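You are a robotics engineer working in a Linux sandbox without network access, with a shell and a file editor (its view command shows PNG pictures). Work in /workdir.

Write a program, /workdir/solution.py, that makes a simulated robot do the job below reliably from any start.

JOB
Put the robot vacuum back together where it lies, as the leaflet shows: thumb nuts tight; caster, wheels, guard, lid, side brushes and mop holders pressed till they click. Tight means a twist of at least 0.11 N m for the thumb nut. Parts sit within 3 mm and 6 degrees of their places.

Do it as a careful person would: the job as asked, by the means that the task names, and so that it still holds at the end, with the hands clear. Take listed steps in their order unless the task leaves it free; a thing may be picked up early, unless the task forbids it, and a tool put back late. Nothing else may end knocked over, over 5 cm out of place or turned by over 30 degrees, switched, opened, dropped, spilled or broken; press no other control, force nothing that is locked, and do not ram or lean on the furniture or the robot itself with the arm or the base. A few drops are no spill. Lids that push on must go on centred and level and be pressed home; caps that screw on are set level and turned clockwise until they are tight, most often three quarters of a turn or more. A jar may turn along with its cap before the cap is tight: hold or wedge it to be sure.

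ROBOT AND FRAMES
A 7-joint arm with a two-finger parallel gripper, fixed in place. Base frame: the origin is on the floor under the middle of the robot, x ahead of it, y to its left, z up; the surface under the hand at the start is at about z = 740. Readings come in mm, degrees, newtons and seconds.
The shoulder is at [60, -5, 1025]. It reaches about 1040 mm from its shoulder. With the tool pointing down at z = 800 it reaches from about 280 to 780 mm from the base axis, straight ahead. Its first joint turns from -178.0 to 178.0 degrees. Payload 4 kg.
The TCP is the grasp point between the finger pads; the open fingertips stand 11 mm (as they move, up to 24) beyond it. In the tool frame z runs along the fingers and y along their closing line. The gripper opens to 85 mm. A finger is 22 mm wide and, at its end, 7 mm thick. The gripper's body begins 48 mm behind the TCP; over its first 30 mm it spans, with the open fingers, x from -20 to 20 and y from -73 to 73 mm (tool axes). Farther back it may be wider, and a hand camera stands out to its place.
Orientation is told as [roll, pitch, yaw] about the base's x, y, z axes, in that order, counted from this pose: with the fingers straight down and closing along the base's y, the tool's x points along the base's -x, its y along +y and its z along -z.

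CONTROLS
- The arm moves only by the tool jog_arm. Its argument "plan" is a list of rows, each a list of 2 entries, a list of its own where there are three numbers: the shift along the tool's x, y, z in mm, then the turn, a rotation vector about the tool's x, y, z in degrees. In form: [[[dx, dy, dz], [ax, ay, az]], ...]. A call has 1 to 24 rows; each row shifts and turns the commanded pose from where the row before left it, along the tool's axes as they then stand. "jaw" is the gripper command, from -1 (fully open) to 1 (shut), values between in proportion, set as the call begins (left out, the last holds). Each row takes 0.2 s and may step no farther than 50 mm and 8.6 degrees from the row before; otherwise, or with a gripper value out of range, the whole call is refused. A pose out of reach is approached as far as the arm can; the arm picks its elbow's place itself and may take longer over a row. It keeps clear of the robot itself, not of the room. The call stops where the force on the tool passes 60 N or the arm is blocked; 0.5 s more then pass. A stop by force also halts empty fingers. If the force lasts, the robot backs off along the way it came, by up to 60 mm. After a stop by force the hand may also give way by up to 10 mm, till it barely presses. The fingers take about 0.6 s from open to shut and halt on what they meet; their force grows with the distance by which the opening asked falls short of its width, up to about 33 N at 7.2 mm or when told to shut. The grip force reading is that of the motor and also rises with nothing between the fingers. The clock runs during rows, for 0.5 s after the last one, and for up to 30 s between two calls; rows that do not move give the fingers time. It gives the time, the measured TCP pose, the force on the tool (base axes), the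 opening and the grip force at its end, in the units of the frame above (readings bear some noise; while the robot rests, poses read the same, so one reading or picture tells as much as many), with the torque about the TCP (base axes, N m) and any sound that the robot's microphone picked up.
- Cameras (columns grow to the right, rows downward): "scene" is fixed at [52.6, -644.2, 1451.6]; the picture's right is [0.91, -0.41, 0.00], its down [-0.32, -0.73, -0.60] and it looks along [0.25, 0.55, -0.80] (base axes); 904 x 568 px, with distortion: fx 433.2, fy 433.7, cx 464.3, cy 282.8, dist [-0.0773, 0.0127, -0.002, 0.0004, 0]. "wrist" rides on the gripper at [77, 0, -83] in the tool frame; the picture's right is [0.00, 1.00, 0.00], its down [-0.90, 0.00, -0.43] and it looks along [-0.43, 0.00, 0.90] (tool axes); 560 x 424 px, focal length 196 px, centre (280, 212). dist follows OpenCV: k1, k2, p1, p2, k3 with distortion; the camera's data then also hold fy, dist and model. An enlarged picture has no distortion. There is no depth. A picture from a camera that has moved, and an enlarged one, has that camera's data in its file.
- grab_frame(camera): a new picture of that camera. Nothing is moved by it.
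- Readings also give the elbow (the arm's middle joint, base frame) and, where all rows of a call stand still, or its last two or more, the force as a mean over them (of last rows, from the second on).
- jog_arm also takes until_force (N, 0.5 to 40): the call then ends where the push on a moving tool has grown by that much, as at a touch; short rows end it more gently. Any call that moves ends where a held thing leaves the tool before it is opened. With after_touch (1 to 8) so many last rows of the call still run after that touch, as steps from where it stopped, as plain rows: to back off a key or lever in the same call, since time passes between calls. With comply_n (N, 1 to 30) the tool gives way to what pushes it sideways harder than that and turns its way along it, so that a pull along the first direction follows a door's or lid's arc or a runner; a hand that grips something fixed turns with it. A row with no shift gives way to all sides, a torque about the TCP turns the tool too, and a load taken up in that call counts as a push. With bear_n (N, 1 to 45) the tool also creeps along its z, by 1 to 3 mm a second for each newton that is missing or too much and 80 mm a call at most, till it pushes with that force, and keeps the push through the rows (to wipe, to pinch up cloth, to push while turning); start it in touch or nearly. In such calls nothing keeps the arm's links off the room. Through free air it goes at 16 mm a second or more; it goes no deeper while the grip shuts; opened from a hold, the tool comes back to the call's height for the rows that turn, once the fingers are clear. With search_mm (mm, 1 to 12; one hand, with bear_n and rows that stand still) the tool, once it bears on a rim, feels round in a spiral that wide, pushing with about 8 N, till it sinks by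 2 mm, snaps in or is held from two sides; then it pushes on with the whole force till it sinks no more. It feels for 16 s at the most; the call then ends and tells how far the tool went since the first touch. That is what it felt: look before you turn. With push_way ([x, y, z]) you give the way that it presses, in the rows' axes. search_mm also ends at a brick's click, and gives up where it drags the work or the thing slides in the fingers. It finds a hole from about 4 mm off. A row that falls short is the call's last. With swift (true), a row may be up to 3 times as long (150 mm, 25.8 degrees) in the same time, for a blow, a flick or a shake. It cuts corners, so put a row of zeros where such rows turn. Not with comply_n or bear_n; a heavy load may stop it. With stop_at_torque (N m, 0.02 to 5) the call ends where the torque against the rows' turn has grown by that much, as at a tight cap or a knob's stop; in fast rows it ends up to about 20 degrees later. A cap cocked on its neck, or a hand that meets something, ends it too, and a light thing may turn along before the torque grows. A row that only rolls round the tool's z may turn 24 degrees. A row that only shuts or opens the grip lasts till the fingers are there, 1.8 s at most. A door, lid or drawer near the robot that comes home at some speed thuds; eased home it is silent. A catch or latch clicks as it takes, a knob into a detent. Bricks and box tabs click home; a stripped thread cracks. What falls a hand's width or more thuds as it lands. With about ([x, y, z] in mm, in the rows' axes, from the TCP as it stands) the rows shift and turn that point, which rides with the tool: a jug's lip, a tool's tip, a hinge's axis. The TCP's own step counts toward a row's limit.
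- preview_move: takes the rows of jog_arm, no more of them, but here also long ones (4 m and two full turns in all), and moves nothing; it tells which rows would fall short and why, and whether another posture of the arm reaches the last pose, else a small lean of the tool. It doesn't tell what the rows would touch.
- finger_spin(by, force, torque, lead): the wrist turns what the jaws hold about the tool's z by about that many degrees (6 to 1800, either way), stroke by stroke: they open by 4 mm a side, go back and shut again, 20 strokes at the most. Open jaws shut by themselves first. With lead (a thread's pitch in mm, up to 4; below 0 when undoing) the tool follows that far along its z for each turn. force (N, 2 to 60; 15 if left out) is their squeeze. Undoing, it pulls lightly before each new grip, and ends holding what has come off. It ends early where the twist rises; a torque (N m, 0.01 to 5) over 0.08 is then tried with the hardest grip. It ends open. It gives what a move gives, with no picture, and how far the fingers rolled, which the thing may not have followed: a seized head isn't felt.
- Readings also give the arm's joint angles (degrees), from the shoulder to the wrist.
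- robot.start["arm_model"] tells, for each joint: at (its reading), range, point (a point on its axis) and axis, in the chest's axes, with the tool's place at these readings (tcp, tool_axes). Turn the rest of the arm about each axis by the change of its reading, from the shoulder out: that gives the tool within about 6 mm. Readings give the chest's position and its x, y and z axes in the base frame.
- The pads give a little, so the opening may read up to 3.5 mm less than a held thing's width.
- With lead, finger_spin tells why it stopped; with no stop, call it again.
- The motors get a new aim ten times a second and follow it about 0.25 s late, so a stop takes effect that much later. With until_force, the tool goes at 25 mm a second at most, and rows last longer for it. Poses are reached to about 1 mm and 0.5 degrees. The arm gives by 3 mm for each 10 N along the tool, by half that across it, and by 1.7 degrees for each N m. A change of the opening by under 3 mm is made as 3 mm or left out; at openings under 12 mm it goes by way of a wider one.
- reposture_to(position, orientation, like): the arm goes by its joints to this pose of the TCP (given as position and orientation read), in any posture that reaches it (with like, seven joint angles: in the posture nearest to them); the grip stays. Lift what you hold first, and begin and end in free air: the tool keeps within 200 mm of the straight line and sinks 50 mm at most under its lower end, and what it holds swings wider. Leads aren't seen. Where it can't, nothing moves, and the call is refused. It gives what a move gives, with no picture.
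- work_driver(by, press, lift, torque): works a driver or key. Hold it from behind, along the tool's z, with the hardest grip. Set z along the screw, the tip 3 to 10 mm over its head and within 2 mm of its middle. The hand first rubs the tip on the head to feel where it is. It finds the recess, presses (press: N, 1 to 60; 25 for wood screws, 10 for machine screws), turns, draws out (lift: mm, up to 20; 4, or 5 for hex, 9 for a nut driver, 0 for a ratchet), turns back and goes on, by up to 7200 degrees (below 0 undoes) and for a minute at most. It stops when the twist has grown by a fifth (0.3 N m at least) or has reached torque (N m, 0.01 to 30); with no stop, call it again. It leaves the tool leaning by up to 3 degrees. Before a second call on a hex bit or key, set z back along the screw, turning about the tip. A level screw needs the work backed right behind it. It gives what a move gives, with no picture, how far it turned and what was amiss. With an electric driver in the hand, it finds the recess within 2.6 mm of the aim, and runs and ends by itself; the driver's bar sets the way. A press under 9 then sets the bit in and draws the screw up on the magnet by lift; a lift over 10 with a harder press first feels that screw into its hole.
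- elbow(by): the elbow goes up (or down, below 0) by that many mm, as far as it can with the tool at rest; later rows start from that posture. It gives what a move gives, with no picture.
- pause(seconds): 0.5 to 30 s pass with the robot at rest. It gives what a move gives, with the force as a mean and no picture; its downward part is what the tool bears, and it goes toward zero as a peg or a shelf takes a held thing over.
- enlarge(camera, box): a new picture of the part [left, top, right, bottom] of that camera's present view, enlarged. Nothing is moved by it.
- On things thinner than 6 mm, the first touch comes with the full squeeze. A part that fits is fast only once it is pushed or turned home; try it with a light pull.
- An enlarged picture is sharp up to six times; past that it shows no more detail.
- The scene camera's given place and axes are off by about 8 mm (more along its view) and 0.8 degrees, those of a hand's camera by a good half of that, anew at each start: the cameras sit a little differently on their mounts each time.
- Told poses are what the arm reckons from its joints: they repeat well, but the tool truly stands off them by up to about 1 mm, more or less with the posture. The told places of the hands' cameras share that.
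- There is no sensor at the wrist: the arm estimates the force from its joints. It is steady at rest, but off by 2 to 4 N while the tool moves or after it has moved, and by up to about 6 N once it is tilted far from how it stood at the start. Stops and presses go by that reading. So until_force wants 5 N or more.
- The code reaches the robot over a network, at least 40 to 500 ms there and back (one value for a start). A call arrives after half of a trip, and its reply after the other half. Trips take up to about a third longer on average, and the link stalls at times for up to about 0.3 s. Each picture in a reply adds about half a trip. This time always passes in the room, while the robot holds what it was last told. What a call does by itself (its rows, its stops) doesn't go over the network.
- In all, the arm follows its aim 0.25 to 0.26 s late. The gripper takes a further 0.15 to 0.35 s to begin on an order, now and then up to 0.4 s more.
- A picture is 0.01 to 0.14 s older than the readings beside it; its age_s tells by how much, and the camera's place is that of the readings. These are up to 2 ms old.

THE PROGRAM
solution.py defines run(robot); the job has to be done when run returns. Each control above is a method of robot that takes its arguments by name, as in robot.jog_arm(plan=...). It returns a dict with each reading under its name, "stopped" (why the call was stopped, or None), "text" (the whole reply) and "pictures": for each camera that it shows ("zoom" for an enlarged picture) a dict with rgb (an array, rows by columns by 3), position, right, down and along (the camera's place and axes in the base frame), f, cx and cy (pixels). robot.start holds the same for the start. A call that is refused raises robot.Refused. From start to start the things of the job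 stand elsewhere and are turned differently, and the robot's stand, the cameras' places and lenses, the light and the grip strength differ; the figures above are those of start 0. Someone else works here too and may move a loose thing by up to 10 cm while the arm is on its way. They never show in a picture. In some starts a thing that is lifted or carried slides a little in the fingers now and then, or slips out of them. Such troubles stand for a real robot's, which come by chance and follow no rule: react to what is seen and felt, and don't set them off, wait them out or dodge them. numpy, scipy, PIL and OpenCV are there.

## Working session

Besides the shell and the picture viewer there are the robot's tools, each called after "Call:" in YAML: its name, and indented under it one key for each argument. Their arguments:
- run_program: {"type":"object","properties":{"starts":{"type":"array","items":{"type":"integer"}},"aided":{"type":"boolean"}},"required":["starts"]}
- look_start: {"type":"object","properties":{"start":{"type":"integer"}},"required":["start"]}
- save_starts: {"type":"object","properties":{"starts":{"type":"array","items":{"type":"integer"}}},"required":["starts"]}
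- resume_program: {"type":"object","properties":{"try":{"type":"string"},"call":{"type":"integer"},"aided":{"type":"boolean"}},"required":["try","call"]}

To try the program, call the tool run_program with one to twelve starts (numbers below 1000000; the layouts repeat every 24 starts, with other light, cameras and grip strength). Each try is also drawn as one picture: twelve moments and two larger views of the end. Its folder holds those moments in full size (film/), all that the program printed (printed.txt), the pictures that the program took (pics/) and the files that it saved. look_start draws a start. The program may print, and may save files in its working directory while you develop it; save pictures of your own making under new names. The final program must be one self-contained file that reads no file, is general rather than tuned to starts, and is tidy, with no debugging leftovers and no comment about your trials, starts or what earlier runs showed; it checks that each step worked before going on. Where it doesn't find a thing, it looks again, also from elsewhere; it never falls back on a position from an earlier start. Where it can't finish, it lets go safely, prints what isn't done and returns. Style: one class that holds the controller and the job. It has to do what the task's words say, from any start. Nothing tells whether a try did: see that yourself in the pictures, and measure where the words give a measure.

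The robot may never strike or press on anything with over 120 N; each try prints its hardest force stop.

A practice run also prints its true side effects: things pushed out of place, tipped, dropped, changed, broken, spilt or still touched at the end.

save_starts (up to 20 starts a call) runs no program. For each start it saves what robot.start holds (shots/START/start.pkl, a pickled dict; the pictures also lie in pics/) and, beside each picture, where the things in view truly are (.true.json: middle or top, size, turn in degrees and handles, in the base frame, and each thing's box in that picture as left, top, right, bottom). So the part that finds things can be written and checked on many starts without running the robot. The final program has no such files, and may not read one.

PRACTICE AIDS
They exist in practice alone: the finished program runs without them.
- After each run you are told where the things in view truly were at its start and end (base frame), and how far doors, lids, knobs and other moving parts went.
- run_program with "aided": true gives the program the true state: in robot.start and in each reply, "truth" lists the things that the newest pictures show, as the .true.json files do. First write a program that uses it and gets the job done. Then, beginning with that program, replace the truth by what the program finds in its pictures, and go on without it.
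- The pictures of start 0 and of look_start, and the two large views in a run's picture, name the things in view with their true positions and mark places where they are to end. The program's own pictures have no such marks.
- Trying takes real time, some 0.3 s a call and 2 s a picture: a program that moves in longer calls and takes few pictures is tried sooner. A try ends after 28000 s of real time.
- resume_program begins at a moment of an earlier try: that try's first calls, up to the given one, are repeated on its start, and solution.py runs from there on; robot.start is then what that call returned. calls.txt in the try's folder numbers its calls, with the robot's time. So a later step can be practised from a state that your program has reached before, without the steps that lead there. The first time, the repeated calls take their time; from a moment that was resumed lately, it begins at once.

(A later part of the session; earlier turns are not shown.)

View /tmp/m.png

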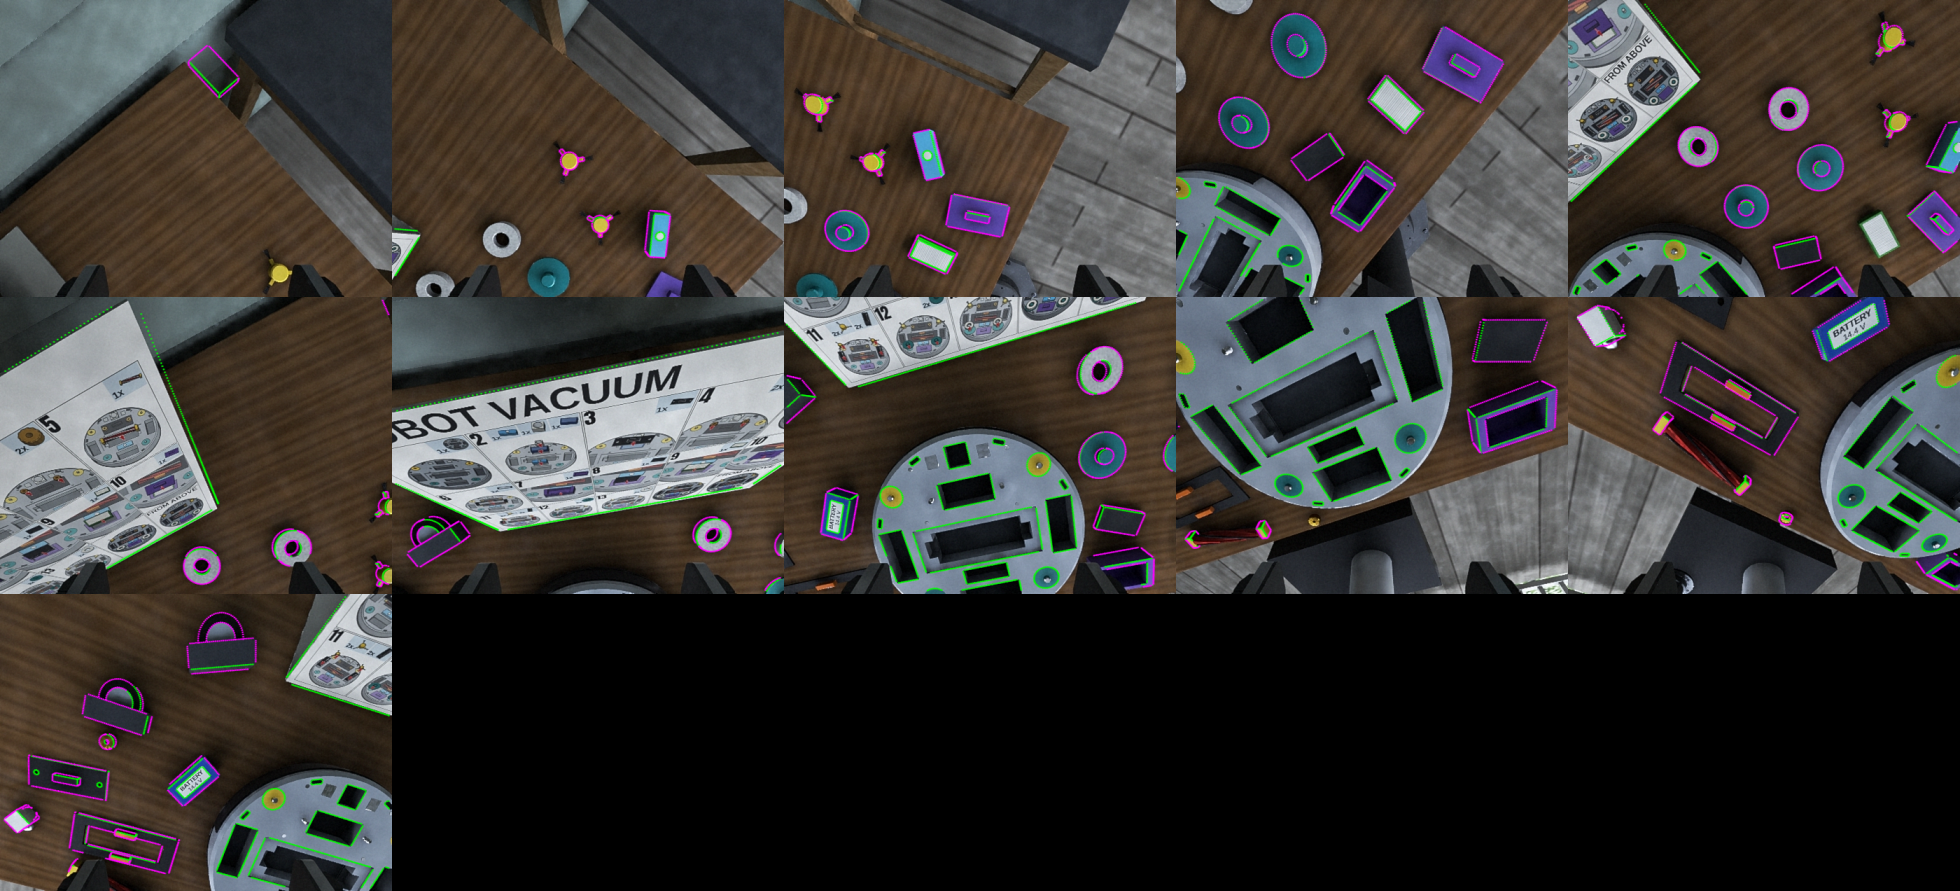

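```bash
cd /workdir; ls; wc -l dev/*.py; cat dev/p1_geom.py
```

```text
dev
pics
runs
shots
solution.py
start0
   66 dev/base.py
   42 dev/collect.py
   63 dev/fitparts.py
   47 dev/fitvac.py
   13 dev/mont.py
  321 dev/p1_geom.py
  205 dev/p2_things.py
  219 dev/p3_sight.py
   72 dev/p4_plan.py
  472 dev/p5_job.py
   13 dev/replay.py
   37 dev/runner.py
   10 dev/showp.py
   27 dev/tracer.py
    6 dev/truth.py
   23 dev/vis.py
 1636 total
"""Reassembles the robot vacuum in the order of its leaflet.

Every thing is a small model of boxes and rods. Colours in the wrist camera say roughly where
a thing is, its edges say exactly where. The same fit calibrates the camera on the vacuum,
measures how a part sits in the fingers and checks it in its seat.
Lengths are mm, angles degrees, poses 4x4 matrices in the base frame unless said otherwise.
"""
from itertools import islice
from types import SimpleNamespace as Record

import cv2
import numpy as np
from scipy.spatial.transform import Rotation

EYE = np.eye(3)
UP = EYE[2]
BOTH = (1, -1)
CORNERS = np.array([(x, y, z) for x in BOTH for y in BOTH for z in BOTH])
RING = np.array([(np.cos(angle), np.sin(angle), z) for angle in np.arange(12) * np.pi / 6 for z in BOTH])


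# ---------------------------------------------------------------- poses

def turn(axis, degrees):
    return cv2.Rodrigues(np.radians(degrees) * np.asarray(axis, float))[0]


def rotvec(rotation):
    return Rotation.from_matrix(rotation).as_rotvec(degrees=True)


def pose(position=(0, 0, 0), rotation=EYE):
    frame = np.eye(4)
    frame[:3, :3], frame[:3, 3] = rotation, position
    return frame


def flat(x, y, z, yaw=0.0):
    return pose((x, y, z), turn(UP, yaw))


def inverse(frame):
    return pose(-frame[:3, :3].T @ frame[:3, 3], frame[:3, :3].T)


def apply(frame, points):
    return np.asarray(points, float) @ frame[:3, :3].T + frame[:3, 3]


def shifted(frame, offset):
    return pose(frame[:3, 3] + offset, frame[:3, :3])


def nudged(frame, step):
    """The frame shifted by step[:3] and turned about its own origin by step[3:]."""
    return pose(frame[:3, 3] + step[:3], turn(step[3:], 1.0) @ frame[:3, :3])


def difference(frame, origin):
    """The step that nudges origin onto frame."""
    return np.r_[frame[:3, 3] - origin[:3, 3], rotvec(frame[:3, :3] @ origin[:3, :3].T)]


def heading(vector):
    return np.degrees(np.arctan2(vector[1], vector[0]))


def wrap(angle, period=360.0):
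    return (angle + period / 2) % period - period / 2


def unit(vectors):
    return vectors / np.maximum(np.linalg.norm(vectors, axis=-1, keepdims=True), 1e-9)


def norm(vector):
    return float(np.linalg.norm(vector))


# ---------------------------------------------------------------- shapes

def box(size, foot, colour, at=(0, 0), bevel=0.0, hole=None, yaw=0.0, base=np.eye(4)):
    """A box standing at height foot over base; hole is the length and width of a shaft through it."""
    return Record(round=False, half=np.array(size) / 2, frame=base @ flat(*at, foot + size[2] / 2, yaw),
                  colour=colour, bevel=bevel, hole=None if hole is None else np.array(hole) / 2)


def rod(diameter, length, foot, colour, at=(0, 0), bevel=0.0, hole=None, axis=EYE):
    """A cylinder standing at height foot, then turned about its middle by axis."""
    solid = box((diameter, diameter, length), foot, colour, at, bevel, hole and (hole, hole))
    solid.round, solid.frame = True, solid.frame @ pose(rotation=axis)
    return solid


def spread(length):
    """Evenly spaced stations between -1 and 1 for an edge of this length."""
    count = max(2, int(round(length / 2.5)))
    return (np.arange(count) + 0.5) / count * 2 - 1


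def edge_rows(points, tangent, first, second, bevel=0.0):
    """Edge samples: core point, tangent, the normals of the two faces, the bevel's radius."""
    columns = np.broadcast_arrays(points - bevel * (first + second), tangent, first, second)
    return np.c_[np.hstack(columns), np.full(len(points), bevel)]


def outline(half, height, rounded=False, top=1, wall=0, bevel=0.0):
    """Edge samples round a level rectangle or circle; wall is 1 outside, -1 in a hole, 0 for paint."""
    if rounded:
        angle = spread(2 * np.pi * half[0]) * np.pi
        out = np.c_[np.cos(angle), np.sin(angle), 0 * angle]
        points = out * half[0]
    else:
        sides = [(sign * EYE[k], EYE[1 - k] * half[1 - k] * 0.94, half[k]) for k in (0, 1) for sign in (1, -1)]
        runs = [np.outer(spread(2 * norm(along)), along) + normal * far for normal, along, far in sides]
        out = np.vstack([np.tile(side[0], (len(run), 1)) for side, run in zip(sides, runs)])
        points = np.vstack(runs)
    return edge_rows(points + height * UP, np.cross(UP, out), top * UP, wall * out if wall else top * UP, bevel)


def moved_edges(frame, rows):
    turned = (rows[:, :12].reshape(-1, 4, 3) @ frame[:3, :3].T).reshape(-1, 12)
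    turned[:, :3] += frame[:3, 3]
    return np.c_[turned, rows[:, 12]]


def paint(size, height, at=(0, 0), yaw=0.0):
    """Edge samples of a level mark: a rectangle, or a disc where size is one number."""
    rounded = np.isscalar(size)
    return moved_edges(flat(*at, 0, yaw), outline(np.broadcast_to(size, 2) / 2, height, rounded))


def ball_edges(radius, height):
    """Edge samples that lie on a ball's outline from wherever it is seen."""
    tangents = unit(np.array([way for way in np.ndindex(3, 3, 3) if way != (1, 1, 1)]) - 1.0)
    tangents = np.vstack([tangents @ turn((1, 2, 3), degrees) for degrees in (0, 8)])
    return edge_rows(np.tile(height * UP, (len(tangents), 1)), tangents, 0 * UP, 0 * UP, radius)


def solid_edges(solid):
    half, rows = solid.half, []
    for top in (1, -1):
        rows.append(outline(half, top * half[2], solid.round, top, 1, solid.bevel))
        if solid.hole is not None:
            rows.append(outline(solid.hole, top * half[2], solid.round, top, -1))
    upright = np.outer(spread(2 * half[2]) * 0.85, half * UP)
    for sign in (1, -1):
        if solid.round:
            rows.append(edge_rows(upright, sign * UP, 0 * UP, 0 * UP, half[0]))
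        else:
            rows += [edge_rows(upright + half * (sign, other, 0), UP, sign * EYE[0], other * EYE[1], solid.bevel)
                     for other in (1, -1)]
    return moved_edges(solid.frame, np.vstack(rows))


def shape(solids, rough=(), marks=()):
    """A model: solids with true edges, rough solids that only give colour and hide things, marks."""
    edges = [solid_edges(solid) for solid in solids] + list(marks) + [np.zeros((0, 13))]
    solids = [*solids, *rough]
    hull = np.vstack([apply(solid.frame, solid.half * (RING if solid.round else CORNERS)) for solid in solids])
    middle = (hull.min(0) + hull.max(0)) / 2
    return Record(solids=solids, edges=np.vstack(edges), hull=hull, middle=middle,
                  radius=1.04 * np.linalg.norm(hull - middle, axis=1).max())


def span(half, rounded, origin, rays):
    """Where rays enter and leave a box or an upright cylinder that is centred on zero."""
    safe = np.where(np.abs(rays) < 1e-9, 1e-9, rays)
    one, two = (-half - origin) / safe, (half - origin) / safe
    near, far = np.maximum.reduce(list(np.minimum(one, two).T)), np.minimum.reduce(list(np.maximum(one, two).T))
    if rounded:
        a = np.maximum(safe[:, 0] ** 2 + safe[:, 1] ** 2, 1e-12)
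        b = (origin[:2] * safe[:, :2]).sum(1)
        square = b * b - a * (origin[:2] @ origin[:2] - half[0] ** 2)
        root = np.sqrt(np.maximum(square, 0))
        near = np.where(square > 0, np.maximum(near, (-b - root) / a), np.inf)
        far = np.minimum(far, (-b + root) / a)
    return near, far


def cast(things, origin, rays, grow=0.0):
    """Distance and colour at which each ray first meets one of the (shape, pose) things."""
    depth, colour = np.full(len(rays), np.inf), np.full(len(rays), -1)
    for model, frame in things:
        line = apply(frame, model.middle) - origin
        chosen = np.flatnonzero(line @ line - (rays @ line) ** 2 < (model.radius + 2 * abs(grow)) ** 2)
        for solid in model.solids if len(chosen) else ():
            place = frame @ solid.frame
            start, way = (origin - place[:3, 3]) @ place[:3, :3], rays[chosen] @ place[:3, :3]
            near, far = span(solid.half + grow, solid.round, start, way)
            if solid.hole is not None:
                enter, leave = span(np.r_[np.maximum(solid.hole - grow, 0), 1e4], solid.round, start, way)
                near = np.where((enter < near) & (near < leave), leave, near)
            hit = (near < far) & (near > 0) & (near < depth[chosen])
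            depth[chosen[hit]], colour[chosen[hit]] = near[hit], solid.colour
    return depth, colour


def clearance(things, points, enough=80.0):
    """Distance from each point to the nearest of the (shape, pose) things, up to enough."""
    best = np.full(len(points), enough)
    for model, frame in things:
        chosen = np.flatnonzero(np.linalg.norm(points - apply(frame, model.middle), axis=1) < model.radius + enough)
        for solid in model.solids if len(chosen) else ():
            local = np.abs(apply(inverse(frame @ solid.frame), points[chosen]))
            if solid.round:
                local = np.c_[np.hypot(local[:, 0], local[:, 1]), np.zeros(len(local)), local[:, 2]]
            gap = local - solid.half
            outside = np.linalg.norm(np.maximum(gap, 0), axis=1) + np.minimum(gap.max(1), 0)
            if solid.hole is not None:
                outside = np.maximum(outside, (solid.hole - local[:, :2]).min(1))
            best[chosen] = np.minimum(best[chosen], outside)
    return best


# ---------------------------------------------------------------- edges in pictures

def project(view, points):
    local = (points - view.frame[:3, 3]) @ view.frame[:3, :3]
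    return view.centre + view.f * local[..., :2] / np.maximum(local[..., 2:], 1.0)


def rays_through(view, pixels):
    return unit(np.c_[(pixels - view.centre) / view.f, np.ones(len(pixels))]) @ view.frame[:3, :3].T


def in_picture(view, pixels, margin=0.0):
    return ((pixels > margin) & (pixels < np.array(view.rgb.shape[1::-1]) - margin)).all(-1)


def visible_edges(view, model, frame, others=()):
    """The model's edge points that the view can see, their tangents, and which are on the outline."""
    rows = moved_edges(frame, model.edges)
    core, tangent, first, second, bevel = np.split(rows, [3, 6, 9, 12], axis=1)
    eye = view.frame[:3, 3]
    sight = unit(eye - core)
    facing = np.c_[(first * sight).sum(1), (second * sight).sum(1)]
    limb = ~first.any(1)
    rim = limb | (facing.min(1) < 0.08)
    across = unit(np.cross(tangent, sight))
    across *= np.where(limb, 1, np.sign((across * (first + second)).sum(1)))[:, None]
    points = core + bevel * np.where(rim[:, None], across, unit(first + second))
    keep = (limb | (facing.max(1) > 0.08)) & (np.abs((tangent * sight).sum(1)) < 0.95)
    keep &= in_picture(view, project(view, points), 4)
    points, tangent, rim = points[keep], tangent[keep], rim[keep]
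    distance, rays = np.linalg.norm(points - eye, axis=1), unit(points - eye)
    keep = cast([(model, frame)], eye, rays, -0.5)[0] > distance - 1.5
    keep &= cast(others, eye, rays, 1.0)[0] > distance - 2.5
    return points[keep], tangent[keep], rim[keep]


def match_edges(view, points, tangent, reach):
    """For each edge point, the best change of colour within reach mm across it in the picture."""
    pixels = project(view, points)
    along = unit(project(view, points + tangent) - pixels)
    normal = along[:, ::-1] * (1, -1)
    scale = view.f / ((points - view.frame[:3, 3]) @ view.frame[:3, 2])
    limit = np.maximum(reach * scale, 2.0)
    steps = np.arange(-int(limit.max()) - 2, int(limit.max()) + 3)
    profile = 0
    for slide in (-2, 0, 2):
        grid = (pixels + slide * along - 0.5)[:, None] + steps[None, :, None] * normal[:, None]
        profile += cv2.remap(view.smooth, grid.astype(np.float32), None, cv2.INTER_LINEAR, borderMode=cv2.BORDER_REPLICATE)
    slope = np.linalg.norm(profile[:, 2:] - profile[:, :-2], axis=2) / 3
    before, middle, after = slope[:, :-2], slope[:, 1:-1], slope[:, 2:]
    contrast = middle / (profile[:, 2:-2].mean(2) / 3 + 25)
    offsets = steps[2:-2] / limit[:, None]
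    merit = np.where((middle >= before) & (middle > after) & (np.abs(offsets) <= 1),
                     np.sqrt(contrast) * np.exp(-offsets ** 2), 0)
    best = (np.arange(len(points)), merit.argmax(1))
    bend = np.minimum(before[best] - 2 * middle[best] + after[best], -1e-6)
    offset = steps[2:-2][best[1]] + np.clip(0.5 * (before[best] - after[best]) / bend, -0.5, 0.5)
    weight = np.where(merit[best] > 0, np.clip(contrast[best] / 0.12 - 0.3, 0, 1), 0)
    return Record(points=points, normal=normal, scale=scale, weight=weight,
                  level=(pixels * normal).sum(1) + offset)


def edge_misses(view, match, points=None):
    """How far, in mm, the model's edge points lie from the edges found for them."""
    pixels = project(view, match.points if points is None else points)
    return ((pixels * match.normal).sum(1) - match.level) / match.scale


def robust_step(miss, slope, weight, reach, prior, drift):
    """The least-squares step for linearised misses that pays little heed to the stray ones."""
    step = np.zeros(len(drift))
    for _ in range(5):
        trust = weight / (1 + ((miss + slope @ step) / (0.35 * reach)) ** 2) ** 2 / 0.8 ** 2
        step = -np.linalg.solve(slope.T * trust @ slope + prior, slope.T * trust @ miss + prior @ drift)
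    return step


def fit(views, model, frame, doubt, others=(), reaches=(3.0, 2.0, 1.2, 0.7, 0.5), axes=EYE):
    """Refines a pose on the edges in the views; doubt holds its six errors along and about axes.

    Returns the pose and the share of the model's outline that lies on an edge in the pictures.
    """
    guess, support = frame, 0.0
    basis = np.kron(np.eye(2), axes)
    prior = basis / np.square(doubt) @ basis.T
    for reach in reaches:
        seen = [(view, visible_edges(view, model, frame, [*others, *view.hand])) for view in views]
        seen = [(view, match_edges(view, points, tangent, reach), rim)
                for view, (points, tangent, rim) in seen if len(points) > 5]
        if not seen:
            return guess, 0.0
        local = [apply(inverse(frame), match.points) for _, match, _ in seen]
        weight = np.concatenate([match.weight * np.where(rim, 1, 0.6) for _, match, rim in seen])

        def misses(trial):
            return np.concatenate([edge_misses(view, match, apply(trial, points))
                                   for (view, match, _), points in zip(seen, local)])

        miss = misses(frame)
        slope = np.array([misses(nudged(frame, step)) - miss for step in 0.01 * np.eye(6)]).T / 0.01
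        step = robust_step(miss, slope, weight, reach, prior, difference(frame, guess))
        frame = nudged(frame, step)
        counts = np.concatenate([np.where(rim, 1, 0.3) for _, _, rim in seen])
        near = np.abs(miss + slope @ step) < np.concatenate([0.3 + 0.5 / match.scale for _, match, _ in seen])
        support = float((counts * near * np.concatenate([m.weight > 0.15 for _, m, _ in seen])).sum() / counts.sum())
    return frame, support
```

```bash
cd /workdir; cat dev/p2_things.py
```

```text
from p1_geom import *  #DEV


# ---------------------------------------------------------------- the things of the job

WOOD, DARK, LIGHT, RED, YELLOW, GREEN, TEAL, SKY, BLUE, PURPLE, STEEL, MIXED, UNSEEN = range(13)
ALONG_X, ALONG_Y = turn(EYE[1], 90), turn(EYE[0], 90)
DECK_HEIGHT = 66.0

# The vacuum's frame lies in the middle of its deck, with x toward the caster.
STUDS = [(80, 51 * side) for side in BOTH]
BRUSH_PEGS = [(96, 106 * side) for side in BOTH]
MOP_PEGS = [(-87, 93 * side) for side in BOTH]
WHEEL_BAYS = [(0, 127 * side) for side in BOTH]
POCKETS = [((31, 31), (132, 0)), ((39, 77), (80, 0)), ((27, 71), (-58, 0)), ((57, 99), (-109, 0)),
           *[((89, 37), at) for at in WHEEL_BAYS]]
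SENSORS = [((x, y * side), yaw * side) for x, y, yaw in ((137.6, 58.4, 23), (60.8, 136.5, 66), (-131.8, 70.1, 152))
           for side in BOTH]
VACUUM = shape(
    [],
    [rod(330, DECK_HEIGHT - 0.5, -DECK_HEIGHT, LIGHT), *[rod(6, 14, 0, MIXED, at) for at in STUDS],
     *[rod(10, 9, 0, MIXED, at) for at in BRUSH_PEGS + MOP_PEGS],
     *[box((*size, 0.2), -0.4, DARK, at) for size, at in [*POCKETS, ((54, 138), (0, 0))]],
     *[rod(32, 0.2, -0.4, YELLOW, at) for at in BRUSH_PEGS], *[rod(40, 0.2, -0.4, TEAL, at) for at in MOP_PEGS]],
    [*[paint(size, 0, at) for size, at in POCKETS], paint((74.7, 187.2), 0),
     *[paint(31.9, 0.3, at) for at in BRUSH_PEGS], *[paint(39.8, 0.3, at) for at in MOP_PEGS],
     *[paint((6.6, 15.6), 0.3, at, yaw) for at, yaw in SENSORS]])

# The leaflet's frame lies in the middle of its front foot, with x toward the wall.
LEAFLET_FACE = pose(rotation=turn(EYE[1], -60)) @ pose((152, 0, 0))
LEAFLET = shape([], [box((304, 427, 1), -1, LIGHT, base=LEAFLET_FACE),
                     box((304, 427, 1), -1, MIXED, base=flat(304, 0, 0, 180) @ LEAFLET_FACE)],
                [moved_edges(LEAFLET_FACE, paint((304, 427), 0))])
WALL = shape([], [box((100, 3000, 1200), 0, MIXED, (50, 0))])


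def grip(width, height, floor, yaw=90, at=(0, 0), seats=True):
    """Where the pads may hold a part: closing along yaw (None: any), with no fingertip under floor."""
    return Record(width=width, point=np.r_[at, height], floor=floor, yaw=yaw, seats=seats)


def kind(name, model, grips, seats, level, entry, period=180, yaw=90, rolls=(0,), click=False, press=None,
         squeeze=9.0):
    """A sort of part. Its frame lies in the middle of its underside, with x along its length.

    Seated, that frame lies at one of the seats, at the height level over the deck and turned by yaw;
    entry is the height at which it first meets the vacuum. It looks the same after a turn by period
    (0: round), and may lie rolled about its x by any of rolls. press holds the opening of the fingertips
    and the height on the part at which they push it home; without it the part is pushed while held.
    """
    return Record(name=name, model=model, grips=grips, seats=seats, level=level, entry=entry, period=period,
                  yaw=yaw, rolls=rolls, click=click, press=press, squeeze=squeeze,
                  colour=max(model.solids, key=lambda solid: solid.half.prod()).colour)


def arm_of_brush(size, foot, colour, radius, bevel=0.0):
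    return [box(size, foot, colour, turn(UP, yaw)[:2, 0] * radius, bevel, yaw=yaw) for yaw in (0, 120, 240)]


KINDS = [
    kind("water cartridge",
         shape([box((70.1, 26.1, 32.1), 0, SKY, bevel=1.6)], [rod(14, 1, 32, MIXED)], [paint(13.8, 32.8)]),
         [grip(26, 24, 2), grip(70, 24, 2, 0)], [(-58, 0)], -22, 0, rolls=(0, 90, 180), press=(34, 32)),
    kind("ball caster",
         shape([box((30.1, 30.1, 30.1), 0, LIGHT, bevel=1.6)], [rod(21, 6, 30, STEEL), rod(14, 4, 36, STEEL)],
               [ball_edges(12, 29)]),
         [grip(30, 22, 2), grip(30, 22, 2, 0)], [(132, 0)], -30, 0, 90, rolls=(0, 90), click=True, press=(0, 41)),
    kind("battery pack",
         shape([box((76.1, 38.1, 30.1), 0, BLUE, bevel=1.6)], [box((54.5, 20.7, 0.3), 30, LIGHT)],
               [paint((54.5, 20.7), 30.2)]),
         [grip(38, 23, 2), grip(76, 23, 2, 0, seats=False)], [(80, 0)], -31, 0, rolls=(0, 90, 180), press=(34, 30)),
    kind("battery cover",
         shape([box((126, 49.6, 3.5), 0, DARK), box((40, 12, 11.7), 3.5, DARK, bevel=1.6)], [],
               [paint(7.6, 3.5, (51 * side, 0)) for side in BOTH]),
         [grip(12, 11.5, 5), grip(40, 11.5, 5, 0)], [(80, 0)], 0, 14),
    kind("thumb nut",
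         shape([rod(22.2, 12, 0, YELLOW, hole=6.4)]),
         [grip(22, 8.5, 1.5, None)], STUDS, 3.5, 14, 0, rolls=(0, 90)),
    kind("brush roller",
         shape([box((12, 28, 22), 0, YELLOW, (76 * side, 0), 1.2) for side in BOTH],
               [rod(25, 138, 14 - 69, RED, axis=ALONG_X)]),
         [grip(25, 13, 2)], [(0, 0)], -26, -4),
    kind("roller guard",
         shape([box((185.9, 73.7, 4), 0, DARK, hole=(134.3, 38.6)),
                *[box((36.1, 9.1, 12), 4, MIXED, (0, 24.5 * side), 1.6) for side in BOTH]]),
         [grip(58, 12, 5.5), *[grip(36, 12, 5.5, 0, (0, 24.5 * side), False) for side in BOTH]],
         [(0, 0)], -4, 0, click=True),
    kind("dust cassette",
         shape([box((98, 56, 40.1), 0, PURPLE, bevel=0.8, hole=(75.3, 43.8))], [box((76, 44, 4), 0, MIXED)]),
         [grip(56, 32, 2), *[grip(11.4, 30, 8, 0, (43.3 * side, 0), False) for side in BOTH]],
         [(-109, 0)], -40, 0, press=(78, 40)),
    kind("foam filter",
         shape([box((74.2, 42.2, 12.1), 0, DARK, bevel=1.8)]),
         [grip(42, 11, 1.5), grip(74, 9, 1.5, 0, seats=False)], [(-109, 0)], -36, 0, press=(30, 12), squeeze=4),
    kind("pleated filter",
         shape([box((74.1, 42.1, 14.2), 0, GREEN, bevel=1.8)], [box((66, 34, 0.4), 14, LIGHT)],
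               [paint((66.1, 34.1), 14.3)]),
         [grip(42, 12.5, 1.5), grip(74, 9, 1.5, 0, seats=False)], [(-109, 0)], -24, 0, rolls=(0, 180), press=(30, 14)),
    kind("cassette lid",
         shape([box((97.8, 55.9, 3), 4, PURPLE), box((39.7, 12.1, 11.8), 7, PURPLE, bevel=1.6)],
               [box((74, 42, 4), 0, PURPLE)]),
         [grip(12, 15, 8.5), grip(40, 15, 8.5, 0)], [(-109, 0)], -4, 0, click=True),
    kind("side brush",
         shape([rod(27, 16, 0, YELLOW, bevel=1.5), *arm_of_brush((10, 6, 4), 1, YELLOW, 18, 1)],
               arm_of_brush((16, 4, 2), 1, DARK, 31)),
         [grip(27, 12.5, 6.5, None)], BRUSH_PEGS, 0, 9, 120, click=True),
    kind("drive wheel",
         shape([box((88.1, 36, 30.1), 0, DARK, bevel=1.6), rod(58.6, 18, 33 - 9, DARK, axis=ALONG_Y),
                rod(37.3, 20.4, 33 - 10.2, LIGHT, axis=ALONG_Y)]),
         [grip(20.4, 42, 31), grip(58.6, 33, 31, 0, seats=False)], WHEEL_BAYS, -30, 0, yaw=0, rolls=(0, 90), click=True),
    kind("mop holder",
         shape([rod(72.4, 3.3, 0, TEAL), rod(24, 12.2, 3.3, TEAL, bevel=1.2)]),
         [grip(24, 11.5, 5, None)], MOP_PEGS, 0, 9, 0, click=True),
    kind("mop pad",
         shape([rod(58.4, 13.5, 0, LIGHT, bevel=0.8, hole=25.4)]),
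         [grip(58, 9, 1.5, None)], MOP_PEGS, 3.3, 15.5, 0, squeeze=4),
]


# ---------------------------------------------------------------- the arm and its hand

FLIP = np.diag([1.0, -1.0, -1.0])
OPEN = 85.0


def pointing(side, lean=0.0):
    """Tool axes with the camera toward the heading side and the fingers leaning that way from straight down."""
    return turn(UP, side) @ turn(EYE[1], -lean) @ FLIP


def fingertip(opening):
    """How far the fingertips stand beyond the TCP; they swing on links as the hand opens."""
    return np.sqrt(57.15 ** 2 - (opening / 2 - 5.5) ** 2) - 32.9


def hand_shape(opening):
    """What of the hand hides things from its camera, in the tool frame."""
    tip, inner = fingertip(opening), opening / 2
    return shape([], [box((76, 90, 40), -100, UNSEEN), *[
        box((width, thick, tall), tip - back - tall, UNSEEN, (0, side * (inner + gap + thick / 2)))
        for width, thick, tall, back, gap in ((22, 7.5, 38, 0, 0), (22, 16, 26, 13, 0), (40, 76 - inner, 70, 33, -3))
        for side in BOTH]])


def hand_balls(opening):
    """Balls (x, y, z, radius) in the tool frame that cover the hand and the wrist."""
    tip, inner = fingertip(opening), opening / 2
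    balls = [(x, side * (inner + out), tip - back, radius) for side in BOTH
             for x, out, back, radius in ((-8, 3.5, 3.5, 3.5), (0, 3.5, 3.5, 3.5), (8, 3.5, 3.5, 3.5), (-6, 5, 13, 6),
                                          (6, 5, 13, 6), (-4, 8, 25, 9), (4, 8, 25, 9), (-6, 11, 42, 14), (6, 11, 42, 14))]
    balls += [(0, y, -66, 22) for y in (-52, -20, 20, 52)] + [(0, 0, z, 46) for z in range(-112, -330, -35)]
    return np.array(balls + [(84, 0, -98, 27), (62, 28, -165, 32), (62, -28, -165, 32), (-46, 0, -125, 24)])


def arm_sizes(start):
    model = start["arm_model"]
    joints = np.array(model["point"]) + start["chest position"]
    return Record(shoulder=np.r_[joints[0, :2], joints[1, 2]], upper=norm(joints[3] - joints[1]),
                  fore=norm(joints[5] - joints[3]), hand=norm(np.array(model["tcp"]) - model["point"][5]))


def posture(arm, tool, least_lift=5.0):
    """Joint angles with the elbow straight up, or None where the pose is not comfortably reached."""
    line = tool[:3, 3] - arm.hand * tool[:3, 2] - arm.shoulder
    reach = norm(line)
    if not 240 < reach < arm.upper + arm.fore - 7 or norm(line[:2]) < 150:
        return None
    lift = np.degrees(np.arccos(line[2] / reach) - np.arccos(
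        (arm.upper ** 2 + reach ** 2 - arm.fore ** 2) / (2 * arm.upper * reach)))
    elbow = np.degrees(np.arccos((reach ** 2 - arm.upper ** 2 - arm.fore ** 2) / (2 * arm.upper * arm.fore)))
    wrist = (turn(UP, heading(line)) @ turn(EYE[1], lift + elbow)).T @ tool[:3, :3]
    roll, bend = -heading(wrist[:, 2]), np.degrees(np.arccos(np.clip(wrist[2, 2], -1, 1)))
    spin = wrap(180 - heading(wrist[2, :2] * (-1, 1)))
    if lift < least_lift or abs(roll) > 110 or not 10 < bend < 112 or abs(spin) > 160:
        return None
    return np.array([heading(line), lift, 0, elbow, roll, bend, spin])


def around_shoulder(arm, tool):
    """A pose as bearing, radius, height, lean (two angles) and twist, all seen from the shoulder."""
    line = tool[:3, 3] - arm.shoulder
    axes = turn(UP, -heading(line)) @ tool[:3, :3]
    lean = unit(np.cross(-UP, axes[:, 2])) * np.degrees(np.arccos(np.clip(-axes[2, 2], -1, 1)))
    return np.r_[heading(line), norm(line[:2]), line[2], lean[:2], heading(turn(-lean, 1.0) @ axes[:, 0])]


def from_shoulder(arm, numbers):
    bearing = turn(UP, numbers[0])
    return pose(arm.shoulder + bearing @ (numbers[1], 0, numbers[2]),
                bearing @ turn(np.r_[numbers[3:5], 0], 1.0) @ pointing(numbers[5]))


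def swing(arm, start, goal):
    """Poses from start to goal round the shoulder, twisting the way that the last joint allows."""
    first, last = around_shoulder(arm, start), around_shoulder(arm, goal)
    change = last - first
    travel = norm(np.r_[np.radians(change[0]) * max(first[1], last[1]), change[1:3]])
    count = int(max(travel / 44, norm(np.r_[change[3:5], abs(change[0]) + abs(change[5])]) / 7.5)) + 1
    return [from_shoulder(arm, first + change * (k + 1) / count) for k in range(count)]


def straight(start, goal, stride=48.0):
    change = difference(goal, start)
    count = int(max(norm(change[:3]) / stride, norm(change[3:]) / 8.3)) + 1
    return [nudged(start, change * (k + 1) / count) for k in range(count)]
```

```bash
cd /workdir; cat dev/p3_sight.py
```

```text
from p2_things import *  #DEV


# ---------------------------------------------------------------- colours in pictures

HUES = ((10, RED), (44, WOOD), (75, YELLOW), (160, GREEN), (194, TEAL), (212, SKY), (243, BLUE), (310, PURPLE),
        (361, RED))
DECK_TINT = np.array([0.95, 1.0, 1.07])


def colours(smooth, balance):
    """Each pixel's colour class; balance holds the gains that make grey things grey."""
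    rgb = cv2.GaussianBlur(smooth, (0, 0), 0.6) * balance.astype(np.float32)
    hue, saturation, value = cv2.split(cv2.cvtColor(rgb, cv2.COLOR_RGB2HSV))
    limits, names = np.array(HUES).T
    classes = names[np.searchsorted(limits, hue)]
    green, blue = rgb[..., 1], rgb[..., 2]
    classes[(classes == WOOD) & (hue > 31) & (green - blue > 0.32 * (green + blue + 6))] = YELLOW
    grey = saturation * value < 0.24 * value + 4
    classes[grey] = np.where(value > 105, LIGHT, DARK)[grey]
    return classes.astype(np.uint8)


def make_view(picture, lens, balance):
    """A picture with its camera's pose, corrected by the calibration lens (a pose in the camera's axes)."""
    axes = np.c_[picture["right"], picture["down"], picture["along"]]
    told = pose(picture["position"], Rotation.from_matrix(axes).as_matrix())
    rgb = np.asarray(picture["rgb"])
    smooth = cv2.GaussianBlur(rgb.astype(np.float32), (0, 0), 0.8)
    return Record(rgb=rgb, smooth=smooth, classes=colours(smooth, balance), told=told, frame=told @ lens,
                  f=picture["f"], centre=np.array([picture["cx"], picture["cy"]]), hand=[])


def sample(view, image, points, outside=UNSEEN):
    """What an image of the view's size holds at these points of the room."""
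    pixels = project(view, points)
    seen = in_picture(view, pixels)
    column, row = np.moveaxis(np.where(seen[..., None], pixels, 0).astype(int), -1, 0)
    return np.where(seen.reshape(seen.shape + (1,) * (image.ndim - 2)), image[row, column], outside)


def on_plane(view, pixels, height):
    rays = rays_through(view, np.reshape(pixels, (-1, 2)))
    return view.frame[:3, 3] + rays * ((height - view.frame[2, 3]) / np.minimum(rays[:, 2], -0.02))[:, None]


def sketch(view, point, cell, known=()):
    """A coarse copy of the view with cells of about that many mm at point; known things are blanked as MIXED.

    Its mask cut holds what the hand hides and the picture's border.
    """
    eye = view.frame[:3, 3]
    scale = view.f / ((point - eye) @ view.frame[:3, 2])
    stride = max(1, int(round(cell * scale)))
    classes = view.classes[stride // 2::stride, stride // 2::stride].copy()
    coarse = Record(classes=classes, rgb=classes, frame=view.frame, f=view.f / stride, cell=stride / scale,
                    centre=(view.centre - stride // 2 - 0.5) / stride + 0.5)
    coarse.pixels = np.indices(classes.shape)[::-1].reshape(2, -1).T + 0.5
    coarse.rays = rays_through(coarse, coarse.pixels)
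    coarse.cut = blank_out(coarse, view.hand) | ~in_picture(coarse, coarse.pixels, 1).reshape(classes.shape)
    blank_out(coarse, known)
    return coarse


def blank_out(coarse, things):
    hidden = (cast(things, coarse.frame[:3, 3], coarse.rays, 3.0)[1] >= 0).reshape(coarse.classes.shape)
    coarse.classes[hidden] = MIXED
    return hidden


def overlap(coarse, model, frame, search):
    """Slides a thing's picture by up to search mm to where it explains most of a sketch.

    Returns its pose there, the area that it explains, and that area as a share of its own.
    """
    middle = apply(frame, model.middle)
    outline_pixels = project(coarse, apply(frame, model.hull))
    rim, reach = int(7 / coarse.cell) + 2, int(search / coarse.cell) + 1
    size = np.array(coarse.classes.shape[::-1])
    low = np.clip(outline_pixels.min(0), -size, size).astype(int) - rim
    columns, rows = np.clip(outline_pixels.max(0), 0, 2 * size).astype(int) + rim - low
    pixels = np.indices((rows, columns))[::-1].reshape(2, -1).T + low + 0.5
    drawn = cast([(model, frame)], coarse.frame[:3, 3], rays_through(coarse, pixels))[1].reshape(rows, columns)
    areas = {colour: np.count_nonzero(drawn == colour) for colour in set(np.unique(drawn)) - {-1, MIXED}}
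    if not areas:
        return frame, 0.0, 0.0
    weights = {colour: min(np.sqrt(max(areas.values()) / area), 3) for colour, area in areas.items()}
    seen = cv2.warpAffine(coarse.classes, np.c_[np.eye(2), reach - low], (int(columns + 2 * reach), int(rows + 2 * reach)),
                          flags=cv2.INTER_NEAREST, borderValue=UNSEEN)
    inner, outer = (cv2.dilate(np.uint8(drawn >= 0), np.ones((2 * k + 1, 2 * k + 1), np.uint8)) for k in (1, rim))
    bare, blank = seen == WOOD, seen == MIXED
    layers = [(-0.5 * ~(bare | blank), outer - inner)]
    for colour, weight in weights.items():
        worths = (0, -0.4, 1) if colour == STEEL else (0, -1, -0.4)
        layers.append((np.select([seen == colour, blank, bare], [1, *worths[:2]], worths[2]), weight * (drawn == colour)))
    gain = sum(cv2.matchTemplate(np.float32(worth), np.float32(mask), cv2.TM_CCORR) for worth, mask in layers)
    row, column = np.unravel_index(cv2.GaussianBlur(gain, (0, 0), 0.7).argmax(), gain.shape)
    moved = on_plane(coarse, project(coarse, middle) + (column - reach, row - reach), middle[2])[0]
    shown = max(1 - blank[row:row + rows, column:column + columns][drawn >= 0].mean(), 0.6)
    share = float(gain[row, column] / sum(weights[colour] * area for colour, area in areas.items()) / shown)
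    return shifted(frame, moved - middle), share * shown * sum(areas.values()) * coarse.cell ** 2, share


def best_overlap(coarse, model, frames, search, step):
    """The best of these poses after sliding, refined in its turn about the vertical within step degrees."""
    best = max((overlap(coarse, model, frame, search) for frame in frames), key=lambda result: result[2])
    for part in (0.5, 0.25) if best[2] > 0.1 else ():
        turns = [nudged(best[0], np.r_[0, 0, 0, 0, 0, side * part * step]) for side in ((0, 1, -1) if step else (0,))]
        best = max((overlap(coarse, model, frame, search * part) for frame in turns), key=lambda result: result[2])
    return best


def resting(model, rotation, point):
    """The pose in which the model lies on the level of point with its middle over it."""
    return pose(point - np.r_[(rotation @ model.middle)[:2], (model.hull @ rotation[2]).min()], rotation)


def calibrate(views, frame, deck):
    """The lens correction and the vacuum's pose that best explain the views, given the felt height of its deck."""
    seen = []
    for view in views:
        shown = best_overlap(sketch(view, frame[:3, 3], 2), VACUUM, [frame], 25, 3)[0]
        shown, support = fit([view], VACUUM, shown, (8, 8, 8, 0.7, 0.7, 2), (), (5, 4, 3, 2, 1.2, 0.7, 0.5))
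        if support > 0.65:
            match = match_edges(view, *visible_edges(view, VACUUM, shown, view.hand)[:2], 0.6)
            seen.append((view, match, apply(inverse(shown), match.points)))
    if len(seen) < 4:
        raise RuntimeError("the vacuum's edges are not clear in the pictures")

    def misses(numbers):
        for (view, _, _), slip in zip(seen, numbers[10:].reshape(-1, 6)):
            view.frame = nudged(view.told @ nudged(np.eye(4), numbers[:6]), slip)
        return np.concatenate([edge_misses(view, match, apply(flat(*numbers[6:10]), local))
                               for view, match, local in seen])

    numbers = first = np.r_[np.zeros(6), frame[:2, 3], deck or frame[2, 3], heading(frame[:3, 0]), np.zeros(6 * len(seen))]
    doubt = np.r_[6, 6, 6, 0.6, 0.6, 0.6, 20, 20, 0.1 if deck else 20, 5, np.tile([0.3] * 3 + [0.04] * 3, len(seen))]
    weight = np.concatenate([match.weight for _, match, _ in seen])
    for reach in (50, 10, 2, 0.8):
        miss = misses(numbers)
        slope = np.array([misses(numbers + step) - miss for step in 0.01 * np.eye(len(numbers))]).T / 0.01
        numbers = numbers + robust_step(miss, slope, weight, reach, np.diag(doubt ** -2.0), numbers - first)
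    for view in views:
        view.frame = view.told
    return nudged(np.eye(4), numbers[:6]), flat(*numbers[6:10])


DEBUG = lambda *a: None  #DEV
def ways_to_lie(sort):
    """The rotations in which a kind of part may rest, and the step between their turns."""
    for roll in sort.rolls:
        period = 360 if roll % 180 else sort.period
        step = 0 if period == 0 else 10 if sort.model.radius > 60 else 15
        yield [turn(UP, yaw) @ turn(EYE[0], roll) for yaw in range(0, period or 1, step or 1)], step


def fit_lying(view, sort, frame, others):
    """The exact pose of a part that rests on a level surface, and how well the edges bear it out."""
    spin = 5.0 if sort.period or frame[2, 2] < 0.5 else 0.01
    return fit([view], sort.model, frame, (4, 4, 0.2, 0.05, 0.05, spin), others, (4.0, 2.5, 1.5, 0.8, 0.5))


def hidden(view, model, frame, others):
    """Whether the hand or other things hide much of a part."""
    eye = view.frame[:3, 3]
    lines = apply(frame, 0.7 * model.hull + 0.3 * model.middle) - eye
    return np.mean(cast([*others, *view.hand], eye, unit(lines), 3.0)[0] < np.linalg.norm(lines, axis=1)) > 0.25


def patches(coarse, colour):
    """The middles of the patches of one colour that are big enough for a part and not cut off."""
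    square = np.ones((3, 3), np.uint8)
    filled = cv2.morphologyEx(np.uint8(~np.isin(coarse.classes, (WOOD, MIXED))), cv2.MORPH_OPEN, square)
    regions = cv2.connectedComponents(filled)[1]
    whole = ~np.isin(regions, [0, *np.unique(regions[cv2.dilate(np.uint8(coarse.cut), square) > 0])])
    mask = np.uint8(whole & (coarse.classes == colour))
    mask = cv2.morphologyEx(mask, cv2.MORPH_OPEN if colour == DARK else cv2.MORPH_CLOSE, square)
    _, _, stats, middles = cv2.connectedComponentsWithStats(mask)
    areas = stats[1:, cv2.CC_STAT_AREA] * coarse.cell ** 2
    return [middles[k + 1] + 0.5 for k in np.argsort(-areas) if 150 < areas[k] < 25000]


def recognise(view, coarse, colour, point, others):
    """The part of that main colour which lies at point, or None."""
    best = None
    for sort in (sort for sort in KINDS if sort.colour == colour):
        for rotations, step in ways_to_lie(sort):
            frames = [resting(sort.model, rotation, point) for rotation in rotations]
            frame, area, share = best_overlap(coarse, sort.model, frames, 0.5 * sort.model.radius + 8, step)
            if share > 0.35:
                frame, support = fit_lying(view, sort, frame, others)
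                DEBUG(sort, frame, area, share, support)  #DEV
                merit = np.sqrt(area) * share * (support + 0.1) * (1 if frame[2, 2] > 0.5 else 0.85)
                if support > 0.35 and share + support > 1.15 and (best is None or merit > best.merit):
                    best = Record(kind=sort, frame=frame, merit=merit, trust=share + support)
    return best


def table_outline(views, centre):
    """The corners of the wooden top on which centre lies, as far as 900 mm from it."""
    steps = 5.0 * np.arange(-180, 181)
    grid = np.stack([*np.meshgrid(steps, steps), np.zeros((361, 361))], -1)

    def wood(frame):
        mask = np.any([sample(view, view.classes, apply(frame, grid)) == WOOD for view in views], 0)
        return cv2.morphologyEx(np.uint8(mask), cv2.MORPH_OPEN, cv2.getStructuringElement(cv2.MORPH_ELLIPSE, (9, 9)))

    near = wood(pose(centre)) * (np.linalg.norm(grid, axis=-1) < 560)
    frame = flat(*centre, cv2.minAreaRect(cv2.findNonZero(near))[2])
    mask = wood(frame)
    (left, right), (low, high) = (steps[profile > 0.4 * profile.max()][[0, -1]] for profile in (mask.sum(0), mask.sum(1)))
    return apply(frame, [(left, low, 0), (right, low, 0), (right, high, 0), (left, high, 0)])[:, :2]


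def inside(corners, points):
    """How far inside a convex outline the points lie, in plan."""
    sides = unit(np.roll(corners, -1, 0) - corners)
    offsets = np.asarray(points)[..., None, :2] - corners
    return (sides[:, 0] * offsets[..., 1] - sides[:, 1] * offsets[..., 0]).min(-1)
```

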